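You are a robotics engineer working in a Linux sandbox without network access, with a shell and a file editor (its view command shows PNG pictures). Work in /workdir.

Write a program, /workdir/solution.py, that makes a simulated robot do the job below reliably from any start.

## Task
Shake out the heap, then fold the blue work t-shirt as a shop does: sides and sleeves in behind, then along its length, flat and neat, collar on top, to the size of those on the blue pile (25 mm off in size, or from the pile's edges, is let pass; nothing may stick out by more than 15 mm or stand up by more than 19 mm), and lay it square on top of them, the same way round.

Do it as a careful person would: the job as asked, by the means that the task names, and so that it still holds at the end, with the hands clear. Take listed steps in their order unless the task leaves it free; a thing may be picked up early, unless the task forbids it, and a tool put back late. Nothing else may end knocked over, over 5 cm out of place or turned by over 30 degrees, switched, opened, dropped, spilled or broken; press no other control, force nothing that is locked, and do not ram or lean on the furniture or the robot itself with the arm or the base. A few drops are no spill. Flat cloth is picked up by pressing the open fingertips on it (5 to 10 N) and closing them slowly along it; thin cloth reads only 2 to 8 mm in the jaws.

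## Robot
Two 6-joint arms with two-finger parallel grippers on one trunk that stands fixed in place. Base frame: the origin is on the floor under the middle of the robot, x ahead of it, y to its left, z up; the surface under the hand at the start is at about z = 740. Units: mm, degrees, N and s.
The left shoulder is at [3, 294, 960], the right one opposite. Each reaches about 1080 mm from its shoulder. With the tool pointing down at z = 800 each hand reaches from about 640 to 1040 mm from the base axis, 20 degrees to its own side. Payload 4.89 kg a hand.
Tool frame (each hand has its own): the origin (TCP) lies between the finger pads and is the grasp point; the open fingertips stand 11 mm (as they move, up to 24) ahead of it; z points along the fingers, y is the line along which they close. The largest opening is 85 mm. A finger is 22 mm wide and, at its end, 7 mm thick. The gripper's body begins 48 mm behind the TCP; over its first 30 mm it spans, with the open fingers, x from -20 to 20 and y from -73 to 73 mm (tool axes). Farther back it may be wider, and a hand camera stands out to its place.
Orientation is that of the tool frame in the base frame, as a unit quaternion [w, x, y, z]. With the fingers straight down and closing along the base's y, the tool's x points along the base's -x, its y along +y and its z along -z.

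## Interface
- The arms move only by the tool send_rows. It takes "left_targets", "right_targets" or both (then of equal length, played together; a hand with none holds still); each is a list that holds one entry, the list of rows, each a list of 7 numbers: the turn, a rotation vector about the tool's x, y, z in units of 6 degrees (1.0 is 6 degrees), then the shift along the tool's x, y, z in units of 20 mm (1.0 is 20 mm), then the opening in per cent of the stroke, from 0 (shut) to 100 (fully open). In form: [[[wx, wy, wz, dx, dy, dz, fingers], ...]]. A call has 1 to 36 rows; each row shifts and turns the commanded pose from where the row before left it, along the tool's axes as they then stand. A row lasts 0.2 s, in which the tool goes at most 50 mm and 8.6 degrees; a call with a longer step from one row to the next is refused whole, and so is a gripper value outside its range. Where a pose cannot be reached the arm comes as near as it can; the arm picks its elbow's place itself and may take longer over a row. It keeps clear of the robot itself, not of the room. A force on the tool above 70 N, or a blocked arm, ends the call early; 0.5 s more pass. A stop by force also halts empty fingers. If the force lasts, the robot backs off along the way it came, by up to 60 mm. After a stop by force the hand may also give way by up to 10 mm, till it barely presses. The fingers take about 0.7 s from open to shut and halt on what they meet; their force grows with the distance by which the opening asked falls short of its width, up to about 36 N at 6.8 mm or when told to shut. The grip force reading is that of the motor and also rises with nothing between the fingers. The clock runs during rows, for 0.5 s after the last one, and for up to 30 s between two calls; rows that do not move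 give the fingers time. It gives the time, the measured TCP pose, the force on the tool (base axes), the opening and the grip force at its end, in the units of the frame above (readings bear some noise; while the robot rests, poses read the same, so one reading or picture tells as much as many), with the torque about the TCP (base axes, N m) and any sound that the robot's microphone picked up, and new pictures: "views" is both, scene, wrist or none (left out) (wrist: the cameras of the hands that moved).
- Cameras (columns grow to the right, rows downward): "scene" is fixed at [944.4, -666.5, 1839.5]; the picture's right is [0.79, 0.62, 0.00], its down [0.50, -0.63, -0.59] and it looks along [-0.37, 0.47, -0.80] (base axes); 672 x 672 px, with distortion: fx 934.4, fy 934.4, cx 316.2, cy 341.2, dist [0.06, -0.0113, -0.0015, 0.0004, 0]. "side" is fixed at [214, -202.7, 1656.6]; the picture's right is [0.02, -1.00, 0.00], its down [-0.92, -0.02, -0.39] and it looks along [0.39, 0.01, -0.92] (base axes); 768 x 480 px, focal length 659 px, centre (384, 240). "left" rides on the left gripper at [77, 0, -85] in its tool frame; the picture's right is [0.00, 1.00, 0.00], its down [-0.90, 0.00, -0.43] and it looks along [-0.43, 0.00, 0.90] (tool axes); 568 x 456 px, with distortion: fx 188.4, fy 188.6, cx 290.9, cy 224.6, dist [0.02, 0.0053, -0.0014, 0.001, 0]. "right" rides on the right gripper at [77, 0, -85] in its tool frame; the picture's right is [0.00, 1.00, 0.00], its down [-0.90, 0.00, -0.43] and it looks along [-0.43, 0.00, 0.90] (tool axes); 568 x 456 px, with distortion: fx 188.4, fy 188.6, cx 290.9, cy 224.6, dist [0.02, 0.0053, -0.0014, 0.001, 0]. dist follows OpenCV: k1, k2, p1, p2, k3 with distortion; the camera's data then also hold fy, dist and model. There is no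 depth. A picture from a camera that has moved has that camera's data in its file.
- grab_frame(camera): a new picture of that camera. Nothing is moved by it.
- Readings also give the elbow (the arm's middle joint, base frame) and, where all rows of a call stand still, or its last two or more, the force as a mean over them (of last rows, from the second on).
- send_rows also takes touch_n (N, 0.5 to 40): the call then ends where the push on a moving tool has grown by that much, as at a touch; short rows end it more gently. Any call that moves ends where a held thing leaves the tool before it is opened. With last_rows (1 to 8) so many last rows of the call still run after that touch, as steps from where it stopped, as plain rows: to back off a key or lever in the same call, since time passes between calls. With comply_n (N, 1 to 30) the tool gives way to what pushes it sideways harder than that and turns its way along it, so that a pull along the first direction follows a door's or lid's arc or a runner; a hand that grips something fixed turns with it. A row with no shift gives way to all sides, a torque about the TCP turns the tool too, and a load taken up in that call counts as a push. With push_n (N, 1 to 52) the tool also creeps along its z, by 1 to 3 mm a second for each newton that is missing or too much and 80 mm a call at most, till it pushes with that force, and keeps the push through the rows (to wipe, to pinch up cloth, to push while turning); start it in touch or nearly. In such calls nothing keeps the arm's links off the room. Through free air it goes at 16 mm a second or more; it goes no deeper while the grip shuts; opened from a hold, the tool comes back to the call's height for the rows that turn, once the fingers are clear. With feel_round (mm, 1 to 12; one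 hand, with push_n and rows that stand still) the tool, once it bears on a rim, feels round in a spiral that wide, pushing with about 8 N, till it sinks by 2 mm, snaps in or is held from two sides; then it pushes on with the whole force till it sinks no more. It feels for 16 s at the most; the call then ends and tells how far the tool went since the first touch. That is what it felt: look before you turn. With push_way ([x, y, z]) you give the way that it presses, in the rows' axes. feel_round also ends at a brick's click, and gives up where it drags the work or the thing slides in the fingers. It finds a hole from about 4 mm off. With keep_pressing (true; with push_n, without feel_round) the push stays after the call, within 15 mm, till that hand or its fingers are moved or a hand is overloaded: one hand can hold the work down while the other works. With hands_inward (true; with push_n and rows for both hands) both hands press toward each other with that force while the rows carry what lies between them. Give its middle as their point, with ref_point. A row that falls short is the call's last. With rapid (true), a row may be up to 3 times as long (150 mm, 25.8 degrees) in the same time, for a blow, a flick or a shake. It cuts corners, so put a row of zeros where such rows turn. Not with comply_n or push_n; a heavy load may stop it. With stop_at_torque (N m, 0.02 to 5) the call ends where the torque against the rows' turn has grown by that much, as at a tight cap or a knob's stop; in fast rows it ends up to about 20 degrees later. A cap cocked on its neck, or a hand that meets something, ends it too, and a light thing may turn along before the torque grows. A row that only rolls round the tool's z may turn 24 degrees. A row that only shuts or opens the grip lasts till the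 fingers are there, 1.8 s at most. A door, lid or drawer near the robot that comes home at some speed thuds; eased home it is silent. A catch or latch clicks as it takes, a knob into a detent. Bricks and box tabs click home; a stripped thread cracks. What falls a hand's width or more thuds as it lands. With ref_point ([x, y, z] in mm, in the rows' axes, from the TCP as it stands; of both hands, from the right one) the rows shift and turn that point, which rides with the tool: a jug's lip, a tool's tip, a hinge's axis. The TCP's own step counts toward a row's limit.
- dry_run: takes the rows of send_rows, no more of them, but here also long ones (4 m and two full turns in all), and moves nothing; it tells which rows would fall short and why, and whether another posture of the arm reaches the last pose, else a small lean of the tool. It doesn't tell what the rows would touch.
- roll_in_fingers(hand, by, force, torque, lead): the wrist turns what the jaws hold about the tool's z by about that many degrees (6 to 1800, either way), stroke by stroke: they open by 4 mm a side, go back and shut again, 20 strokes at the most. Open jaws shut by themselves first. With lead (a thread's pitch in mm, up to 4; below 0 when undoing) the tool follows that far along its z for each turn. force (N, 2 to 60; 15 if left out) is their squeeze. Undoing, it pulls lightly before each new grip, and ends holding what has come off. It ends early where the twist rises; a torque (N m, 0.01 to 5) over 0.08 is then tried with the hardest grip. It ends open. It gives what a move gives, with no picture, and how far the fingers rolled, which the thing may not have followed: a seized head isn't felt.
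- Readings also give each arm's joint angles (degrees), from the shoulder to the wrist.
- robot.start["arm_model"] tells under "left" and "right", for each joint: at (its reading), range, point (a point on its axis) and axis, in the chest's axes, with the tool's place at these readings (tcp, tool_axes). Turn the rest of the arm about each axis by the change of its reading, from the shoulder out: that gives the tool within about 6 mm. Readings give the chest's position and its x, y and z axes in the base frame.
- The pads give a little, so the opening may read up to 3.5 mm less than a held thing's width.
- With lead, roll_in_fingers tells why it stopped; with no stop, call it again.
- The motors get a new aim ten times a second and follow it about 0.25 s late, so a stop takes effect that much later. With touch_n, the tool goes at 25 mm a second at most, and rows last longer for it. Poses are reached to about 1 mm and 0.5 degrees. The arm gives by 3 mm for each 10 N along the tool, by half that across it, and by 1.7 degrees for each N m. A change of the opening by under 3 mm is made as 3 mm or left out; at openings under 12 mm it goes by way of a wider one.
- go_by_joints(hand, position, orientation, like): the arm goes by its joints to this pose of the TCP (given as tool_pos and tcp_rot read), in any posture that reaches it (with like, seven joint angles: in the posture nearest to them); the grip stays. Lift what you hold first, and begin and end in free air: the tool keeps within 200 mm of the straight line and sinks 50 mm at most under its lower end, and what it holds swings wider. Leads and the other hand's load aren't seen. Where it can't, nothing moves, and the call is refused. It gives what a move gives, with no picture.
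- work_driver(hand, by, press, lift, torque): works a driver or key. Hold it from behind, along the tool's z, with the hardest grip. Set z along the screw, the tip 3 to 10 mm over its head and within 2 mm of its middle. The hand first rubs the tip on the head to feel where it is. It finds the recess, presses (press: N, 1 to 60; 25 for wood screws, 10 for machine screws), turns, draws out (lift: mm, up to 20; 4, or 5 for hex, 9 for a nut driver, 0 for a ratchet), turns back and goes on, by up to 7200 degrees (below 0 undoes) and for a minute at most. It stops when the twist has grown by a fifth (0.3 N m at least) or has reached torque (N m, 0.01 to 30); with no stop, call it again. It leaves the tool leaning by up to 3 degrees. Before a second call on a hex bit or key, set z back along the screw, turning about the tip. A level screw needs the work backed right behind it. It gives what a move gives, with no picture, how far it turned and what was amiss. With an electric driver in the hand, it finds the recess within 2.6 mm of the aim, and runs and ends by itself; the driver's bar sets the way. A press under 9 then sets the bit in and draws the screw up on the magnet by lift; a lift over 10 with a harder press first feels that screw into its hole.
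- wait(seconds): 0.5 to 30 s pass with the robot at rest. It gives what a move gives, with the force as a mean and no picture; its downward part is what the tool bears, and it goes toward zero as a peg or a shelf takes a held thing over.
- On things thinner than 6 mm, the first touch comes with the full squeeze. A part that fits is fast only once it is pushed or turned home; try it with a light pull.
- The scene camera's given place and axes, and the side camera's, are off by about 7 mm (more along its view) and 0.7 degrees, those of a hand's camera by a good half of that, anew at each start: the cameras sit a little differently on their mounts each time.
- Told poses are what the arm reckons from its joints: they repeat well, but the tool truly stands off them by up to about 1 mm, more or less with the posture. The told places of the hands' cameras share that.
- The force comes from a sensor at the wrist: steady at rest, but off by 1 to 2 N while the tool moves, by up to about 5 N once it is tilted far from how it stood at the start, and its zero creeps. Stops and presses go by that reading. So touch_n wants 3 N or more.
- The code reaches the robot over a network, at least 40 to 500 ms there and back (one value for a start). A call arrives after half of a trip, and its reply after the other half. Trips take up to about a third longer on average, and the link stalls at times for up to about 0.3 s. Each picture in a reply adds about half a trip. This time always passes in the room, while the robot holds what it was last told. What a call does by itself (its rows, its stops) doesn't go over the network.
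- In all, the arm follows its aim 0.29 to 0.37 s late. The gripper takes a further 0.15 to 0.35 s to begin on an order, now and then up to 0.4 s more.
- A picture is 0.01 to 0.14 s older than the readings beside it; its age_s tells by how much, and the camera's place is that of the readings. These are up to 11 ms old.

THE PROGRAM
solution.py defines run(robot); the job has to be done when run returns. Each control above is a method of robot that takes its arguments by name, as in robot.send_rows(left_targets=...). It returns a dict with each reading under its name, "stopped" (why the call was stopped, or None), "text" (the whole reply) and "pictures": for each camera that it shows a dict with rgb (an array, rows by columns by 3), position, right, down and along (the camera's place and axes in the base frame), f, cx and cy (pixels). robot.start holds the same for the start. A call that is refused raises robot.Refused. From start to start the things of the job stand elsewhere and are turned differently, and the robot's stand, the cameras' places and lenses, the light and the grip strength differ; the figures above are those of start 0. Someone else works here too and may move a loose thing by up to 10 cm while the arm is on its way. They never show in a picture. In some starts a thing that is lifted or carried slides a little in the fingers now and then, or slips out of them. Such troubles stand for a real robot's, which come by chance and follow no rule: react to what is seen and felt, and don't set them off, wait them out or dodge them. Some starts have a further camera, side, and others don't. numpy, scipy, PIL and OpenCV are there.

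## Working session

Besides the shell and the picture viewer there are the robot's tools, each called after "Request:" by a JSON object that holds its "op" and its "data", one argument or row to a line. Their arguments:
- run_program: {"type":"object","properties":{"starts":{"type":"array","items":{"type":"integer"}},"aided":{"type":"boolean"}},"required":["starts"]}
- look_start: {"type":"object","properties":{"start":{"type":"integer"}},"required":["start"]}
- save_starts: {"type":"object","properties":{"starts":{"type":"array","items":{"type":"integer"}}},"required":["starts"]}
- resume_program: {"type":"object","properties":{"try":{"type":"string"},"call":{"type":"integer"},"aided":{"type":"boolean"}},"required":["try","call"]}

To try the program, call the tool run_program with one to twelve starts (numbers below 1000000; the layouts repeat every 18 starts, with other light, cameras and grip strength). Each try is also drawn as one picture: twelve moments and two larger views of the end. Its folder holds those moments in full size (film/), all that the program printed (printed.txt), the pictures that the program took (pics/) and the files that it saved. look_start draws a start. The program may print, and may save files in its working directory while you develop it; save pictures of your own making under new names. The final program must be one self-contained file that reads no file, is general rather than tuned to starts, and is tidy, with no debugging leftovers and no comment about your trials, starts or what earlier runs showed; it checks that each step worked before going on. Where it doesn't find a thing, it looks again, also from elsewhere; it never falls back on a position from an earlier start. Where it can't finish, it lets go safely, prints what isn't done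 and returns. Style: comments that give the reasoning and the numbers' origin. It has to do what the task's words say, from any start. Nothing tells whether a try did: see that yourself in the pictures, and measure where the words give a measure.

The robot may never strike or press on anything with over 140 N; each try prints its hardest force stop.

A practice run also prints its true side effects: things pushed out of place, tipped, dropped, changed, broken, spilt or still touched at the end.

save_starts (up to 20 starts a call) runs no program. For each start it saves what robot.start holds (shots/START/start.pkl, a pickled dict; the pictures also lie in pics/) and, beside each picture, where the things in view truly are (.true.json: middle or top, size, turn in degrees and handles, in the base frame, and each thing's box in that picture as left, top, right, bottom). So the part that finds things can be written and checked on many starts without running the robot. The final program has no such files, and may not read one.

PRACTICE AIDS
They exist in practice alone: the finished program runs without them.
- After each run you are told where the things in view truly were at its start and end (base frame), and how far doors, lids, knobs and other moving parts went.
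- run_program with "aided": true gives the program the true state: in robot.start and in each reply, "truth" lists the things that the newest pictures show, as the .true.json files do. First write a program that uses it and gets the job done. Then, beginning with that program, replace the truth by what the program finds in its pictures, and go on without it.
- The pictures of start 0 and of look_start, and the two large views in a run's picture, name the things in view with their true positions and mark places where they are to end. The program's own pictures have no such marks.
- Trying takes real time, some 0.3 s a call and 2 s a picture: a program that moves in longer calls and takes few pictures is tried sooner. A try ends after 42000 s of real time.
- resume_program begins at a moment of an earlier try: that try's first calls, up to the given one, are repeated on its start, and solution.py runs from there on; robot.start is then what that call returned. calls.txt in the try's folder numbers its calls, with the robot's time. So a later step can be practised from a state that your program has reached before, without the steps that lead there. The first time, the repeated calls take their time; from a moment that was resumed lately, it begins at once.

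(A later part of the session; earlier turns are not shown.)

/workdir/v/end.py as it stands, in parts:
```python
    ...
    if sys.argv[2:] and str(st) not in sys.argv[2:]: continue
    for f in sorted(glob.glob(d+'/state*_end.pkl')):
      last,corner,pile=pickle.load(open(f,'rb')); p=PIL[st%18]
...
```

Request:
{"op": "run_program", "data": {
  "starts": [108,109,111,112,113,114,115,117,118,121,123,125],
  "aided": true
}}

```text
start 108: the program ran to its end; ended at 470 s after 118 calls; force stops 0; side effects: none; picture: runs/041_start108/film.png
truly, at the start (base frame, mm): blue work t-shirt middle [522.0, -169.0, 780.0], its own corners (two of the hem, then the upper outer ends) [[414.0, -121.0, 742.0], [540.0, -155.0, 741.0], [390.0, -234.0, 741.0], [477.0, -79.0, 741.0]], the middle of its top edge [639.0, -238.0, 745.0], 13% lying open; folded blue work t-shirt middle [537.0, -450.0, 769.0], turned -95.0 degrees; folded blue work t-shirt middle [541.0, -464.0, 749.0], turned -98.0 degrees
truly, at the end (base frame, mm): blue work t-shirt middle [543.0, 0.0, 749.0], its own corners (two of the hem, then the upper outer ends) [[727.0, -377.0, 770.0], [374.0, -273.0, 747.0], [332.0, 255.0, 752.0], [691.0, 68.0, 741.0]], the middle of its top edge [548.0, 269.0, 742.0], 71% lying open
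[35, (0, 34), (2, 53)]
hem False
s sa sa lf fs fl peak 37 [] peak 36 [] peak 41 ['it does not lie square on the pile'] to pd s sa sa

start 109: the program ran to its end; ended at 464 s after 106 calls; force stops 0; side effects: none; picture: runs/041_start109/film.png
truly, at the start (base frame, mm): blue work t-shirt middle [704.0, 53.0, 780.0], its own corners (two of the hem, then the upper outer ends) [[587.0, 36.0, 742.0], [711.0, 74.0, 742.0], [628.0, -72.0, 741.0], [617.0, 105.0, 741.0]], the middle of its top edge [840.0, 58.0, 745.0], 13% lying open; folded blue work t-shirt middle [619.0, -309.0, 769.0], turned -92.0 degrees; folded blue work t-shirt middle [625.0, -320.0, 749.0], turned -94.0 degrees
truly, at the end (base frame, mm): blue work t-shirt middle [578.0, 68.0, 749.0], its own corners (two of the hem, then the upper outer ends) [[836.0, -219.0, 746.0], [910.0, 226.0, 748.0], [460.0, 441.0, 754.0], [483.0, -229.0, 780.0]], the middle of its top edge [594.0, 108.0, 749.0], 66% lying open
[40, (0, 40), (2, 67)]
hem True
s sa sa lf fs fl peak 39 [] peak 39 [] peak 65 ['it does not lie square on the pile', 'it does not lie flat on the pile'] to pd s sa sa

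start 111: the program ran to its end; ended at 623 s after 158 calls; force stops 0; side effects: none; picture: runs/041_start111/film.png
truly, at the start (base frame, mm): blue work t-shirt middle [557.0, 41.0, 780.0], its own corners (two of the hem, then the upper outer ends) [[440.0, 61.0, 742.0], [570.0, 59.0, 742.0], [445.0, -54.0, 741.0], [490.0, 117.0, 741.0]], the middle of its top edge [687.0, 3.0, 745.0], 13% lying open; folded blue work t-shirt middle [555.0, -354.0, 769.0], turned -89.0 degrees; folded blue work t-shirt middle [561.0, -361.0, 749.0], turned -92.0 degrees
truly, at the end (base frame, mm): blue work t-shirt middle [533.0, 42.0, 748.0], its own corners (two of the hem, then the upper outer ends) [[846.0, -210.0, 742.0], [845.0, 243.0, 743.0], [419.0, 386.0, 767.0], [414.0, -286.0, 792.0]], the middle of its top edge [531.0, 37.0, 746.0], 69% lying open
Trying again: the cloth slipped out of the right hand.
[38, (1, 38), (0, 37)]
hem True
s sa sa lf pd s sa s sa sa lf fs fl peak 34 [] peak 32 [] peak 32 [] to pd s sa sa

start 112: the program ran to its end; ended at 221 s after 56 calls; force stops 0; side effects: work tee is still touched; picture: runs/041_start112/film.png
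truly, at the start (base frame, mm): blue work t-shirt middle [540.0, -84.0, 780.0], its own corners (two of the hem, then the upper outer ends) [[421.0, -80.0, 742.0], [550.0, -64.0, 741.0], [442.0, -194.0, 741.0], [463.0, -18.0, 741.0]], the middle of its top edge [674.0, -103.0, 745.0], 13% lying open; folded blue work t-shirt middle [496.0, -375.0, 769.0], turned -90.0 degrees; folded blue work t-shirt middle [502.0, -384.0, 749.0], turned -93.0 degrees
truly, at the end (base frame, mm): blue work t-shirt middle [450.0, -364.0, 794.0], its own corners (two of the hem, then the upper outer ends) [[586.0, -291.0, 795.0], [589.0, -428.0, 787.0], [573.0, -395.0, 786.0], [552.0, -389.0, 804.0]], the middle of its top edge [626.0, -318.0, 789.0], 26% lying open; folded blue work t-shirt middle [502.0, -384.0, 749.0], turned -92.0 degrees; folded blue work t-shirt middle [496.0, -376.0, 769.0], turned -89.0 degrees
e "solution.py", line 1190, in move
    t = time.time(); r = super().move(*legs, **kw); s.note(t); return r
                         ~~~~~~~~~~~~^^^^^^^^^^^^^
  File "solution.py", line 302, in move
    raise Trouble("an arm falls short of its aim")
<run_path>.Trouble: an arm falls short of its aim

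s sa lf fs fl peak 39 []

start 113: the program ran to its end; ended at 387 s after 97 calls; force stops 0; side effects: none; picture: runs/041_start113/film.png
truly, at the start (base frame, mm): blue work t-shirt middle [532.0, -194.0, 780.0], its own corners (two of the hem, then the upper outer ends) [[413.0, -200.0, 742.0], [541.0, -174.0, 741.0], [444.0, -312.0, 741.0], [450.0, -134.0, 741.0]], the middle of its top edge [667.0, -202.0, 745.0], 13% lying open; folded blue work t-shirt middle [530.0, -496.0, 769.0], turned -88.0 degrees; folded blue work t-shirt middle [536.0, -502.0, 749.0], turned -91.0 degrees
truly, at the end (base frame, mm): blue work t-shirt middle [491.0, -107.0, 748.0], its own corners (two of the hem, then the upper outer ends) [[804.0, -343.0, 743.0], [804.0, 92.0, 742.0], [356.0, 245.0, 750.0], [368.0, -436.0, 792.0]], the middle of its top edge [481.0, -100.0, 747.0], 70% lying open
[39, (2, 47), (1, 49)]
hem True
s sa lf fs fl peak 41 [] peak 52 ['it does not lie square on the pile', 'it does not lie flat on the pile'] peak 53 ['it does not lie square on the pile', 'it does not lie flat on the pile'] to pd s sa sa

start 114: the program ran to its end; ended at 403 s after 97 calls; force stops 0; side effects: none; picture: runs/041_start114/film.png
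truly, at the start (base frame, mm): blue work t-shirt middle [679.0, 20.0, 780.0], its own corners (two of the hem, then the upper outer ends) [[562.0, 46.0, 742.0], [692.0, 37.0, 741.0], [562.0, -70.0, 741.0], [616.0, 99.0, 741.0]], the middle of its top edge [806.0, -24.0, 745.0], 13% lying open; folded blue work t-shirt middle [629.0, -303.0, 769.0], turned -95.0 degrees; folded blue work t-shirt middle [633.0, -317.0, 749.0], turned -98.0 degrees
truly, at the end (base frame, mm): blue work t-shirt middle [521.0, 77.0, 760.0], its own corners (two of the hem, then the upper outer ends) [[729.0, 322.0, 742.0], [438.0, 399.0, 775.0], [555.0, -90.0, 771.0], [651.0, -179.0, 792.0]], the middle of its top edge [544.0, -161.0, 781.0], 41% lying open
[37, (0, 37), (2, 63)]
hem False
s sa sa lf fs fl peak 35 [] peak 35 [] peak 60 ['it does not lie square on the pile', 'it does not lie flat on the pile'] to pd s sa

start 115: the program ran to its end; ended at 335 s after 77 calls; force stops 0; side effects: none; picture: runs/041_start115/film.png
truly, at the start (base frame, mm): blue work t-shirt middle [612.0, -193.0, 780.0], its own corners (two of the hem, then the upper outer ends) [[494.0, -180.0, 742.0], [624.0, -175.0, 742.0], [506.0, -295.0, 741.0], [541.0, -121.0, 741.0]], the middle of its top edge [745.0, -223.0, 745.0], 13% lying open; folded blue work t-shirt middle [541.0, -549.0, 769.0], turned -102.0 degrees; folded blue work t-shirt middle [542.0, -555.0, 749.0], turned -105.0 degrees
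truly, at the end (base frame, mm): blue work t-shirt middle [725.0, -583.0, 789.0], its own corners (two of the hem, then the upper outer ends) [[674.0, -479.0, 781.0], [713.0, -709.0, 741.0], [687.0, -561.0, 787.0], [702.0, -561.0, 750.0]], the middle of its top edge [698.0, -577.0, 744.0], 13% lying open; folded blue work t-shirt middle [513.0, -555.0, 769.0], turned -90.0 degrees; folded blue work t-shirt middle [523.0, -564.0, 749.0], turned -95.0 degrees
Trying again: an arm falls short of its aim.
Trying again: no end of the shirt is within reach.
Trying again: no end of the shirt is within reach.
[93, (0, 93), (2, 93)]
ints, axes, *a, **k)
                                                                                                ~~~~~~~~~~~~~^^^^^^^^^^^^^^^^^^^^^^^
  File "solution.py", line 783, in pinch
    raise Trouble(f"the {hand} hand caught no cloth")
<run_path>.Trouble: the right hand caught no cloth

np np s sa lf fs fl s s peak 106 ['it sticks out beyond the pile', 'it does not lie flat on the pile'] peak 106 ['it sticks out beyond the pile', 'it does not lie flat on the pile'] to

start 117: the program ran to its end; ended at 379 s after 96 calls; force stops 0; side effects: none; picture: runs/041_start117/film.png
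truly, at the start (base frame, mm): blue work t-shirt middle [551.0, -105.0, 780.0], its own corners (two of the hem, then the upper outer ends) [[436.0, -74.0, 742.0], [565.0, -88.0, 741.0], [430.0, -190.0, 741.0], [491.0, -23.0, 741.0]], the middle of its top edge [677.0, -154.0, 745.0], 13% lying open; folded blue work t-shirt middle [523.0, -349.0, 769.0], turned -87.0 degrees; folded blue work t-shirt middle [528.0, -354.0, 749.0], turned -89.0 degrees
truly, at the end (base frame, mm): blue work t-shirt middle [559.0, 94.0, 748.0], its own corners (two of the hem, then the upper outer ends) [[737.0, -296.0, 752.0], [358.0, -169.0, 753.0], [395.0, 359.0, 766.0], [663.0, 177.0, 741.0]], the middle of its top edge [571.0, 365.0, 742.0], 74% lying open
[34, (1, 36), (0, 36)]
hem False
s sa lf fs fl peak 34 [] peak 38 [] peak 38 [] to pd s sa sa

start 118: the program ran to its end; ended at 395 s after 97 calls; force stops 0; side effects: none; picture: runs/041_start118/film.png
truly, at the start (base frame, mm): blue work t-shirt middle [624.0, 47.0, 780.0], its own corners (two of the hem, then the upper outer ends) [[508.0, 72.0, 742.0], [638.0, 64.0, 742.0], [508.0, -44.0, 741.0], [561.0, 126.0, 741.0]], the middle of its top edge [753.0, 4.0, 745.0], 13% lying open; folded blue work t-shirt middle [578.0, -330.0, 769.0], turned -80.0 degrees; folded blue work t-shirt middle [583.0, -329.0, 749.0], turned -82.0 degrees
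truly, at the end (base frame, mm): blue work t-shirt middle [511.0, 14.0, 753.0], its own corners (two of the hem, then the upper outer ends) [[788.0, 166.0, 742.0], [427.0, 372.0, 754.0], [674.0, 59.0, 742.0], [597.0, -315.0, 788.0]], the middle of its top edge [470.0, -231.0, 781.0], 57% lying open
[43, (2, 45), (1, 47)]
hem False
s sa sa lf fs fl peak 45 [] peak 44 ['it does not lie square on the pile'] peak 50 ['it does not lie square on the pile', 'it does not lie flat on the pile'] to pd s sa

start 121: the program ran to its end; ended at 370 s after 106 calls; force stops 0; side effects: none; picture: runs/041_start121/film.png
truly, at the start (base frame, mm): blue work t-shirt middle [669.0, 26.0, 780.0], its own corners (two of the hem, then the upper outer ends) [[552.0, 49.0, 742.0], [683.0, 44.0, 742.0], [555.0, -67.0, 741.0], [604.0, 104.0, 741.0]], the middle of its top edge [798.0, -15.0, 745.0], 13% lying open; folded blue work t-shirt middle [577.0, -324.0, 769.0], turned -83.0 degrees; folded blue work t-shirt middle [581.0, -325.0, 749.0], turned -86.0 degrees
truly, at the end (base frame, mm): blue work t-shirt middle [506.0, 196.0, 748.0], its own corners (two of the hem, then the upper outer ends) [[462.0, -165.0, 742.0], [547.0, -151.0, 742.0], [437.0, 360.0, 741.0], [565.0, 371.0, 745.0]], the middle of its top edge [497.0, 503.0, 742.0], 49% lying open; folded blue work t-shirt middle [577.0, -324.0, 769.0], turned -83.0 degrees; folded blue work t-shirt middle [581.0, -325.0, 749.0], turned -86.0 degrees
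Trying again: an arm falls short of its aim.
s sa lf fs s sa s sa s sa lf fs

start 123: the program ran to its end; ended at 409 s after 105 calls; force stops 0; side effects: none; picture: runs/041_start123/film.png
truly, at the start (base frame, mm): blue work t-shirt middle [564.0, -80.0, 780.0], its own corners (two of the hem, then the upper outer ends) [[453.0, -38.0, 742.0], [580.0, -65.0, 742.0], [435.0, -152.0, 741.0], [513.0, 7.0, 741.0]], the middle of its top edge [684.0, -143.0, 745.0], 13% lying open; folded blue work t-shirt middle [516.0, -371.0, 769.0], turned -98.0 degrees; folded blue work t-shirt middle [519.0, -383.0, 749.0], turned -100.0 degrees
truly, at the end (base frame, mm): blue work t-shirt middle [501.0, 42.0, 748.0], its own corners (two of the hem, then the upper outer ends) [[810.0, -234.0, 742.0], [763.0, 192.0, 741.0], [337.0, 286.0, 780.0], [368.0, -260.0, 787.0]], the middle of its top edge [443.0, 94.0, 746.0], 69% lying open
[38, (1, 38), (0, 38)]
hem True
s sa sa lf fs fl peak 37 [] peak 37 [] peak 37 [] to pd s sa sa

start 125: the program ran to its end; ended at 314 s after 82 calls; force stops 0; side effects: none; picture: runs/041_start125/film.png
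truly, at the start (base frame, mm): blue work t-shirt middle [664.0, 1.0, 780.0], its own corners (two of the hem, then the upper outer ends) [[557.0, 53.0, 742.0], [681.0, 14.0, 742.0], [529.0, -59.0, 741.0], [621.0, 93.0, 741.0]], the middle of its top edge [778.0, -72.0, 745.0], 13% lying open; folded blue work t-shirt middle [627.0, -258.0, 769.0], turned -99.0 degrees; folded blue work t-shirt middle [630.0, -268.0, 749.0], turned -102.0 degrees
truly, at the end (base frame, mm): blue work t-shirt middle [561.0, -227.0, 792.0], its own corners (two of the hem, then the upper outer ends) [[707.0, -195.0, 798.0], [715.0, -337.0, 788.0], [681.0, -269.0, 790.0], [648.0, -260.0, 792.0]], the middle of its top edge [717.0, -182.0, 814.0], 27% lying open; folded blue work t-shirt middle [628.0, -258.0, 769.0], turned -99.0 degrees; folded blue work t-shirt middle [630.0, -268.0, 749.0], turned -102.0 degrees
Trying again: an arm falls short of its aim.
Trying again: an arm falls short of its aim.
e "solution.py", line 1190, in move
    t = time.time(); r = super().move(*legs, **kw); s.note(t); return r
                         ~~~~~~~~~~~~^^^^^^^^^^^^^
  File "solution.py", line 302, in move
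    raise Trouble("an arm falls short of its aim")
<run_path>.Trouble: an arm falls short of its aim

s sa sa lf fs fl peak 38 []
```

```bash
cd /workdir; for s in 112 115 121 125; do echo "#### $s"; ls runs/041_start$s | tr '\n' ' ' | cut -c1-600; echo; grep -n '=====' runs/041_start$s/log.txt | tr '\n' ' '; echo; done; tail -40 runs/041_start112/log.txt | cut -c1-200 | head -24; tail -8 runs/041_start112/calls.txt | cut -c1-400
```

```text
#### 112
calls.txt film film.png log.txt look01_over.png look02_loose.png look03_loose.png look04_over.png look05_over.png look06_over.png pics printed.txt solution.py state01_hover.pkl state01_over.pkl state02_hover.pkl state02_loose.pkl state03_loose.pkl state04_hover.pkl state04_over.pkl state05_hover.pkl state05_over.pkl state06_hover.pkl state06_over.pkl state07_end.pkl state07_end2.pkl state07_side.pkl 

27:===== spread 11:53:41 78:===== shake_and_lay 12:01:44 116:===== lay_flat 12:10:39 165:===== fold_sides 12:17:15 211:===== fold_length 12:26:56 250:===== flaws 272:===== pat 2 
#### 115
calls.txt film film.png log.txt look01_over.png look02_over.png look03_over.png look04_loose.png look05_loose.png look06_over.png look07_over.png look08_over.png look09_over.png look10_over.png pics printed.txt solution.py state01_over.pkl state02_over.pkl state03_hover.pkl state03_over.pkl state04_hover.pkl state04_loose.pkl state05_loose.pkl state06_hover.pkl state06_over.pkl state07_hover.pkl state07_over.pkl state08_hover.pkl state08_over.pkl state09_over.pkl state10_over.pkl state11_end.pkl state11_end2.pkl state11_side.pkl state12_end.pkl state12_end2.pkl state12_side.pkl 

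27:===== nudge_pile 11:53:02 54:===== nudge_pile 11:53:27 81:===== spread 11:53:52 132:===== shake_and_lay 12:02:54 170:===== lay_flat 12:10:44 219:===== fold_sides 12:17:52 263:===== fold_length 12:26:31 300:===== spread 12:39:10 307:===== spread 12:39:13 308:===== pat 0 314:===== flaws 336:===== pat 2 342:===== flaws 364:===== take_off 12:40:00 387:    log('=====', n, time.strftime('%T')); STEPS.append(n[:1] + n.partition('_')[2][:1]); return getattr(Job, n)(s, *a) 
#### 121
calls.txt film film.png log.txt look01_over.png look02_loose.png look03_loose.png look04_over.png look05_over.png look06_over.png look07_loose.png look08_loose.png look09_over.png look10_loose.png look11_loose.png look12_over.png look13_loose.png look14_loose.png look15_over.png look16_over.png pics printed.txt solution.py state01_hover.pkl state01_over.pkl state02_hover.pkl state02_loose.pkl state03_loose.pkl state04_hover.pkl state04_over.pkl state05_hover.pkl state05_over.pkl state06_hover.pkl state06_over.pkl state07_hover.pkl state07_loose.pkl state08_loose.pkl state09_hover.pkl state09_o

27:===== spread 11:53:02 78:===== shake_and_lay 12:00:06 116:===== lay_flat 12:07:56 165:===== fold_sides 12:14:53 192:===== spread 12:15:08 243:===== shake_and_lay 12:22:05 281:===== spread 12:29:30 332:===== shake_and_lay 12:35:58 370:===== spread 12:43:19 421:===== shake_and_lay 12:49:07 459:===== lay_flat 12:55:15 508:===== fold_sides 13:00:50 
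#### 125
calls.txt film film.png log.txt look01_over.png look02_loose.png look03_loose.png look04_loose.png look05_over.png look06_over.png look07_over.png pics printed.txt solution.py state01_hover.pkl state01_over.pkl state02_hover.pkl state02_loose.pkl state03_hover.pkl state03_loose.pkl state04_loose.pkl state05_hover.pkl state05_over.pkl state06_hover.pkl state06_over.pkl state07_hover.pkl state07_over.pkl state08_end.pkl state08_end2.pkl state09_end.pkl state09_end2.pkl state09_side.pkl state10_end.pkl state10_end2.pkl state10_side.pkl state11_end.pkl state11_end2.pkl 

27:===== spread 11:53:01 78:===== shake_and_lay 12:01:23 127:===== shake_and_lay 12:12:14 165:===== lay_flat 12:20:42 214:===== fold_sides 12:27:37 259:===== fold_length 12:36:22 298:===== flaws 318:===== flaws 343:===== flaws 370:===== pat 2 376:===== flaws 
      right [ 218.7 -898.3  525.6] err [-0.3  1.7 -0.4] F [-0.2, -0.2, 0.1] w 50.4 0.0
      truth [[326, -740, 53], [324, -868, 45], [324, -823, 40], [321, -838, 60]] neck [ 414. -772.   41.] open 0.31 top 83.0
  -- rows 18 {'room': 84, 'limits': 32, 'arms': 284} lean {'left': 78, 'right': 12} cpu 0.2
     real 4 clock 209.3  
      left [ 219.7 -201.4  529. ] err [ 0.7 -1.4  3. ] F [-0.6, -0.7, 0.7] w 50.4 0.2
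      right [ 219.2 -899.9  526.2] err [0.2 0.1 0.2] F [0.2, 0.2, -0.2] w 50.4 0.1
      truth [[326, -740, 53], [324, -868, 45], [324, -823, 40], [321, -838, 60]] neck [ 414. -772.   41.] open 0.31 top 83.0
FLAWS [] 39.0
===== pat 2
  -- rows 42 {'room': 114, 'limits': 9, 'arms': 338} lean {'right': 7} cpu 0.1
  -- rows 3 {'room': 128, 'limits': 9, 'arms': 338} lean {'right': 0} cpu 0.0
  -- rows 3 {'room': 128, 'limits': 9, 'arms': 338} lean {'right': 0} cpu 0.0
Traceback (most recent call last):
  File "solution.py", line 1261, in run
    if 'experiment' in G: G['experiment'](job)
                          ~~~~~~~~~~~~~~~^^^^^
  File "<string>", line 16, in experiment
  File "<string>", line 10, in pat
  File "solution.py", line 667, in go
    stopped = self.arms.move(*legs, **options)["stopped"]
              ~~~~~~~~~~~~~~^^^^^^^^^^^^^^^^^^
  File "solution.py", line 1190, in move
    t = time.time(); r = super().move(*legs, **kw); s.note(t); return r
                         ~~~~~~~~~~~~^^^^^^^^^^^^^
49 191.6 s send_rows
50 197.2 s send_rows
51 204.7 s send_rows
52 209.3 s send_rows
53 217.4 s send_rows
54 219.0 s send_rows
55 219.9 s send_rows
56 220.8 s send_rows
```

```bash
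cd /workdir; echo 115; sed -n 263,300p runs/041_start115/log.txt | grep -v truth | cut -c1-190; echo 121; sed -n 158,192p runs/041_start121/log.txt | grep -v truth | cut -c1-190; echo 125; sed -n 298,345p runs/041_start125/log.txt | grep -v truth| cut -c1-190
```

```text
115
===== fold_length 12:26:31
HOVER {'left': (array([ 116.4, -415.5]), 0), 'right': (array([ 268.1, -415.9]), 0)}
  -- rows 16 {'room': 110, 'limits': 165, 'arms': 75} lean {'left': 8, 'right': 7} cpu 0.2
     real 4 clock 221.8  
      left [ 117.8 -418.2   83.7] err [ 1.3 -2.8 -0.3] F [0.0, 0.5, 0.0] w 43.5 0.1
      right [ 310.9 -414.2  165.8] err [3.  1.7 1.8] F [0.8, 1.2, 0.1] w 44.0 0.1
PINCH {'left': (array([ 119.9, -415.5]), 0), 'right': (array([ 266.6, -415.9]), 0)}
  -- rows 5 {'room': 72, 'limits': 158, 'arms': 28} lean {'left': 6, 'right': 6} cpu 0.0
     real 11 clock 224.2  
      left [ 120.6 -415.8    0.8] err [ 0.1 -0.3  0.1] F [0.3, 0.1, 0.5] w 63.6 0.1
      right [ 265.7 -416.1    1.2] err [-0.2 -0.2  0.5] F [0.7, 0.6, 0.2] w 63.9 0.1
  -- send {'push_n': 8.0}
     real 86 clock 227.4  
      left [ 121.5 -416.8    4.8] err [ 1.  -1.3  4. ] F [-0.2, -0.1, 9.3] w 7.1 24.2
      right [ 266.9 -416.3    4.5] err [ 0.9 -0.4  3.7] F [2.6, 0.7, 10.9] w 6.5 23.8
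  -- send {}
     real 40 clock 228.9  
      left [ 121.3 -416.4    5.1] err [ 0.8 -0.9  4.3] F [0.2, -1.0, 4.8] w 7.1 24.5
      right [ 266.9 -416.7    4.8] err [ 0.9 -0.8  4. ] F [1.9, 1.5, 5.6] w 6.5 23.8
  -- rows 39 {'room': 42, 'limits': -38, 'arms': 33} lean {'left': 84, 'right': 12} cpu 3.4
     real 358 clock 242.1  
      left [ 422.  -813.4  406.8] err [-10.5   9.   -4.2] F [0.7, -8.5, -2.4] w 6.8 22.7
      right [ 442.5 -967.1  409.6] err [ 2.3  3.8 -1.4] F [-1.7, 8.6, 0.3] w 6.0 22.6
  -- rows 37 {'room': 42, 'limits': -27, 'arms': 33} lean {'left': 77, 'right': 0} cpu 2.8
  -- rows 36 {'room': 42, 'limits': -27, 'arms': 33} lean {'left': 76, 'right': 0} cpu 3.2
  -- rows 36 {'room': 42, 'limits': -27, 'arms': 33} lean {'left': 75, 'right': 0} cpu 3.3
  -- rows 17 {'room': 47, 'limits': 33, 'arms': 127} lean {'left': 71, 'right': 10} cpu 0.3
     real 5 clock 260.3  
      left [ 282.2 -250.1  527.4] err [ 3.2 -0.1  1.4] F [0.0, 0.1, -0.4] w 50.0 0.0
      right [ 276.5 -830.5  524.4] err [-2.5 -0.5 -1.6] F [-0.7, 0.6, -0.3] w 50.0 0.1
OVERVIEW 9 corner [276. 342.] pile [ 506.3 -554.3] -0.1 345 277 area 29596.0 hem None
===== spread 12:39:10
121
  -- rows 15 {'room': 53, 'limits': 115, 'arms': 344} lean {'left': 20, 'right': 10} cpu 0.2
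     real 4 clock 112.0  
      left [ 218.6 -248.2  525.9] err [-0.4  1.8 -0.1] F [0.0, -0.1, 1.1] w 49.6 0.1
      right [ 219.7 -829.5  525.9] err [ 0.7  0.5 -0.1] F [0.0, 0.2, 0.1] w 50.5 0.1
OVERVIEW 5 corner [318. 496.] pile [ 568.4 -325.8] 6.7 349 280 area 325252.0 hem [array([1000.,  254.]), array([ 942., -184.])] ('body', array([ 325.9, -402.9]), 170.1, 481)
===== fold_sides 12:14:53
HOVER {'left': (array([  19.1, -474.3]), -10), 'right': (array([ 610.2, -577.2]), -10)}
  -- rows 15 {'room': 127, 'limits': 31, 'arms': 146} lean {'left': 7, 'right': 7} cpu 0.3
     real 4 clock 117.2  
      left [  19.6 -473.    82.9] err [ 0.5  1.3 -0.1] F [-0.1, 0.1, -0.2] w 43.7 0.0
      right [ 608.9 -615.4  120.4] err [-1.6  1.9  1.4] F [0.2, 0.0, 0.1] w 44.3 0.1
PINCH {'left': (array([  15.4, -469.6]), -10), 'right': (array([ 631.9, -584. ]), -10)}
  -- rows 5 {'room': 73, 'limits': -14, 'arms': 142} lean {'left': 0, 'right': 6} cpu 0.2
  -- rows 4 {'room': 73, 'limits': -14, 'arms': 142} lean {'left': 0, 'right': 6} cpu 0.1
  -- rows 4 {'room': 73, 'limits': -14, 'arms': 142} lean {'left': 0, 'right': 6} cpu 0.1
  -- rows 9 {'room': 131, 'limits': -15, 'arms': 131} lean {'left': 0, 'right': 24} cpu 0.5
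  -- rows 4 {'room': 153, 'limits': -11, 'arms': 131} lean {'left': 0, 'right': 24} cpu 0.5
     real 2 clock 126.4  
      left [  15.4 -469.6  168.5] err [-0.1  0.3 -0.1] F [-0.5, -0.4, -0.3] w 45.0 0.0
      right [ 629.1 -587.   171.1] err [ 0.7 -0.2 -0.1] F [-0.5, -0.2, -0.5] w 45.3 0.0
     real 4 clock 126.4  
      left [  15.4 -469.6  168.5] err [-0.1  0.3 -0.1] F [-0.5, -0.4, -0.3] w 45.0 0.0
      right [ 629.1 -587.   171.1] err [ 0.7 -0.2 -0.1] F [-0.5, -0.2, -0.5] w 45.3 0.0
  -- rows 16 {'room': 127, 'limits': 130, 'arms': 151} lean {'left': 10, 'right': 21} cpu 0.2
     real 4 clock 130.6  
      left [ 278.8 -251.5  525.9] err [-0.2 -1.5 -0.1] F [0.3, 0.2, 0.6] w 49.6 0.0
      right [ 278.3 -829.8  526.7] err [-0.7  0.2  0.7] F [0.5, 0.5, 0.3] w 50.5 0.2
OVERVIEW 6 corner [318. 496.] pile [ 568.4 -325.8] 6.7 349 280 area 310228.0 hem [array([1000.,  254.]), array([ 942., -184.])]
===== spread 12:15:08
125
===== flaws
  -- rows 11 {'room': 123, 'limits': 208, 'arms': 375} lean {'right': 8} cpu 0.0
     real 3 clock 223.3  
      left [ 219.3 -251.   525.8] err  F [0.4, -0.8, -0.1] w 50.5 0.1
      right [ 261.6 -722.4  309.7] err [-1.2 -1.2 -1.3] F [-0.2, -0.4, -0.1] w 85.1 0.1
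  -- rows 24 {'room': 83, 'limits': 210, 'arms': 381} lean {'right': 0} cpu 0.0
     real 4 clock 229.1  
      left [ 219.4 -251.   525.7] err  F [0.4, -0.7, 0.2] w 50.5 0.0
      right [ 238.2 -872.8  312.2] err [0.9 0.3 1.2] F [-0.7, 0.1, -0.4] w 85.1 0.0
  -- rows 18 {'room': 77, 'limits': -14, 'arms': 128} lean {'left': 10, 'right': 78} cpu 0.1
  -- rows 4 {'room': 77, 'limits': -14, 'arms': 128} lean {'right': 78} cpu 0.0
  -- rows 4 {'room': 77, 'limits': -14, 'arms': 128} lean {'right': 78} cpu 0.0
  -- rows 15 {'room': 117, 'limits': 46, 'arms': 111} lean {'left': 12, 'right': 71} cpu 0.2
     real 4 clock 239.9  
      left [ 280.1 -249.7  526. ] err [ 1.1  0.3 -0. ] F [0.4, -0.6, 0.3] w 50.5 0.0
      right [ 278.2 -829.1  528. ] err [-0.8  0.9  2. ] F [-0.9, -0.7, -0.5] w 50.2 0.0
OVERVIEW nothing loose 0.0
===== flaws
  -- rows 10 {'room': 124, 'limits': 208, 'arms': 373} lean {'right': 8} cpu 0.0
     real 3 clock 243.0  
      left [ 279.9 -249.   525.7] err  F [0.4, -0.5, 0.0] w 50.5 0.0
      right [ 262.4 -721.7  310.3] err [-0.4 -0.5 -0.7] F [-0.2, -1.0, 0.1] w 85.1 0.1
  -- rows 24 {'room': 83, 'limits': 210, 'arms': 379} lean {'right': 0} cpu 0.0
     real 4 clock 248.8  
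      left [ 279.9 -249.   525.7] err  F [0.5, -0.8, 0.2] w 50.5 0.1
      right [ 237.2 -872.4  310.8] err [-0.1  0.7 -0.2] F [-0.6, -0.2, 0.0] w 85.1 0.0
  -- rows 27 {'room': 77, 'limits': -14, 'arms': 128} lean {'left': 12, 'right': 78} cpu 0.1
     real 5 clock 255.3  
      left [ 219.3 -200.1  526.4] err [ 0.3 -0.1  0.4] F [0.3, -0.7, 0.4] w 50.5 0.2
      right [ 198.7 -512.3  134.5] err [-0.9 -0.7 -0.5] F [4.6, 0.9, 4.1] w 85.1 0.1
  -- rows 18 {'room': 64, 'limits': -14, 'arms': 128} lean {'left': 12, 'right': 78} cpu 1.3
  -- rows 16 {'room': 64, 'limits': -14, 'arms': 128} lean {'left': 12, 'right': 78} cpu 1.3
  -- rows 16 {'room': 64, 'limits': -14, 'arms': 128} lean {'left': 12, 'right': 78} cpu 1.3
  -- rows 15 {'room': 117, 'limits': 47, 'arms': 149} lean {'left': 12, 'right': 72} cpu 0.2
     real 4 clock 267.1  
      left [ 158.7 -250.2  526.1] err [-0.3 -0.2  0.1] F [0.7, -0.7, 0.1] w 50.5 0.1
      right [ 159.2 -831.6  524. ] err [ 0.2 -1.6 -2. ] F [-1.0, -0.5, -0.4] w 50.2 0.0
OVERVIEW nothing loose 0.0
===== flaws
  -- rows 10 {'room': 121, 'limits': 207, 'arms': 387} lean {'right': 8} cpu 0.0
     real 3 clock 270.2  
```

```bash
cd /workdir; sed -i "s/for f in sorted(glob.glob(d+'\/state\*_end.pkl')):/for f in sorted(glob.glob(d+'\/state*_end.pkl'))[:int(os.environ.get('N',9))]:/" v/end.py; N=1 python v/end.py 041 | cut -c1-230; grep -n -B12 -A3 'put_down' runs/041_start111/log.txt | grep -v truth | head -22 | cut -c1-200
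```

```text
041_start108 top 35.0 mid [-11, -9, 13] neck [189, -6, -1] corners [[184, 124, 16], [-177, 127, 17], [-186, -134, 16], [161, -162, 1]] own [[91, 50, 2], [89, -97, 15], [86, -41, 3], [84, -31, 20]]
041_start109 top 40.0 mid [-14, -1, 14] neck [184, 2, 2] corners [[171, 130, 26], [-179, 131, 32], [-175, -133, 23], [152, -152, 1]] own [[96, 80, 6], [96, -78, 9], [79, -20, 7], [98, 2, 16]]
041_start111 top 38.0 mid [-36, -3, 14] neck [162, 21, 2] corners [[139, -135, 11], [140, 155, 11], [-201, 111, 27], [-198, -138, 19]] own [[90, 70, 9], [51, -87, 16], [77, -61, 13], [74, -29, 18]]
041_start112 top 44.0 mid [-14, 6, 12] neck [184, 41, 2] corners [[168, -127, 1], [152, 169, -13], [-182, 122, 16], [-170, -135, 12]] own [[96, 73, 14], [94, -55, 6], [94, -10, 1], [91, -25, 21]]
041_start113 top 39.0 mid [-22, 0, 14] neck [180, 10, 2] corners [[141, -150, 10], [166, 140, 1], [-179, 143, 27], [-193, -128, 8]] own [[84, 48, 12], [84, -88, 10], [84, -55, 1], [67, -24, 7]]
041_start114 top 37.0 mid [-16, -4, 13] neck [180, 15, 2] corners [[171, 131, 10], [-175, 134, 24], [-188, -130, 21], [148, -154, 10]] own [[104, 45, 4], [93, -90, 7], [95, -41, 10], [81, -41, 19]]
041_start115 top 93.0 mid [187, 5, 10] neck [159, 5, -35] corners [[270, -95, -33], [190, 142, -5], [69, 103, 18], [178, -165, -20]] own [[116, 96, 2], [202, -121, -38], [145, 19, 8], [160, 22, -29]]
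041_start117 top 34.0 mid [-32, 5, 12] neck [171, 23, 2] corners [[147, -133, 10], [137, 152, 18], [-206, 129, 5], [-190, -135, 21]] own [[77, 84, 4], [76, -63, 12], [78, -46, 8], [72, 12, 18]]
041_start118 top 43.0 mid [-16, -6, 14] neck [189, -10, 1] corners [[158, -154, 4], [172, 132, 19], [-181, 124, 21], [-179, -124, 27]] own [[95, 55, 12], [81, -77, 7], [69, -17, 7], [95, -54, 14]]
041_start123 top 38.0 mid [-10, 6, 13] neck [192, 23, -9] corners [[165, 162, -7], [-178, 132, 30], [-177, -130, 13], [175, -117, 10]] own [[95, 53, 4], [90, -80, 12], [96, -20, 3], [106, -29, 12]]
041_start125 top 46.0 mid [-19, 1, 12] neck [179, 16, 2] corners [[163, 148, 11], [-177, 126, 18], [-186, -122, 18], [157, -143, 8]] own [[98, 50, 7], [100, -66, 6], [64, 0, 7], [78, -44, 12]]
181-      right [ 518.3 -658.2    3.3] err [0.9 0.1 1.3] F [1.7, -0.3, 10.5] w 4.0 4.1
183-  -- send {}
184-     real 32 clock 129.9  
185-      left [ 519.4 -236.6    2.4] err [ 0.1 -1.   0.4] F [0.8, -1.5, 3.9] w 4.4 5.5
186-      right [ 517.7 -657.7    3.5] err [0.2 0.6 1.5] F [0.7, -0.8, 5.9] w 2.9 4.1
188-  -- rows 24 {'room': 36, 'limits': 61, 'arms': 249} lean {'left': 12, 'right': 0} cpu 0.5
189-     real 99 clock 135.1 stopped in row 18 (right hand): the held thing left the tool; the commanded pose is now the measured one ['stopped in row 18 (right hand): the held thing left the tool; th
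190-      left [ 156.4 -168.3  546.4] err [ 193.5  -41.3 -129.6] F [0.0, -0.1, -1.0] w 4.4 5.5
191-      right [ 100.  -582.2  546.9] err [ 210.2  -40.5 -129.1] F [0.4, 0.0, 0.1] w 0.0 15.9
193:===== put_down 12:24:45
194-  -- rows 11 {'room': 82, 'limits': 56, 'arms': 321} lean {'left': 24, 'right': 10} cpu 0.1
195-     real 49 clock 138.2  
196-      left [ 329.4 -400.5  600.1] err [-0.6 -0.5  0.1] F [-0.5, 0.1, 0.0] w 4.4 4.7
--
662-      right [  90.  -755.6   59.4] err [-1.9  0.1  0.4] F [0.4, -0.2, -0.2] w 43.9 0.0
664-  -- send {'push_n': 8.0}
665-     real 50 clock 505.6  
666-      left [ 218.9 -201.6  527.9] err  F [0.7, 0.5, 0.6] w 50.4 0.1
667-      right [  90.6 -755.9   47.5] err [ -1.3  -0.1 -11.5] F [0.0, -0.5, 8.7] w 4.0 9.7
669-  -- send {}
670-     real 22 clock 507.0  
671-      left [ 219.1 -201.8  527.8] err  F [0.5, 0.4, 0.4] w 50.4 0.0
```

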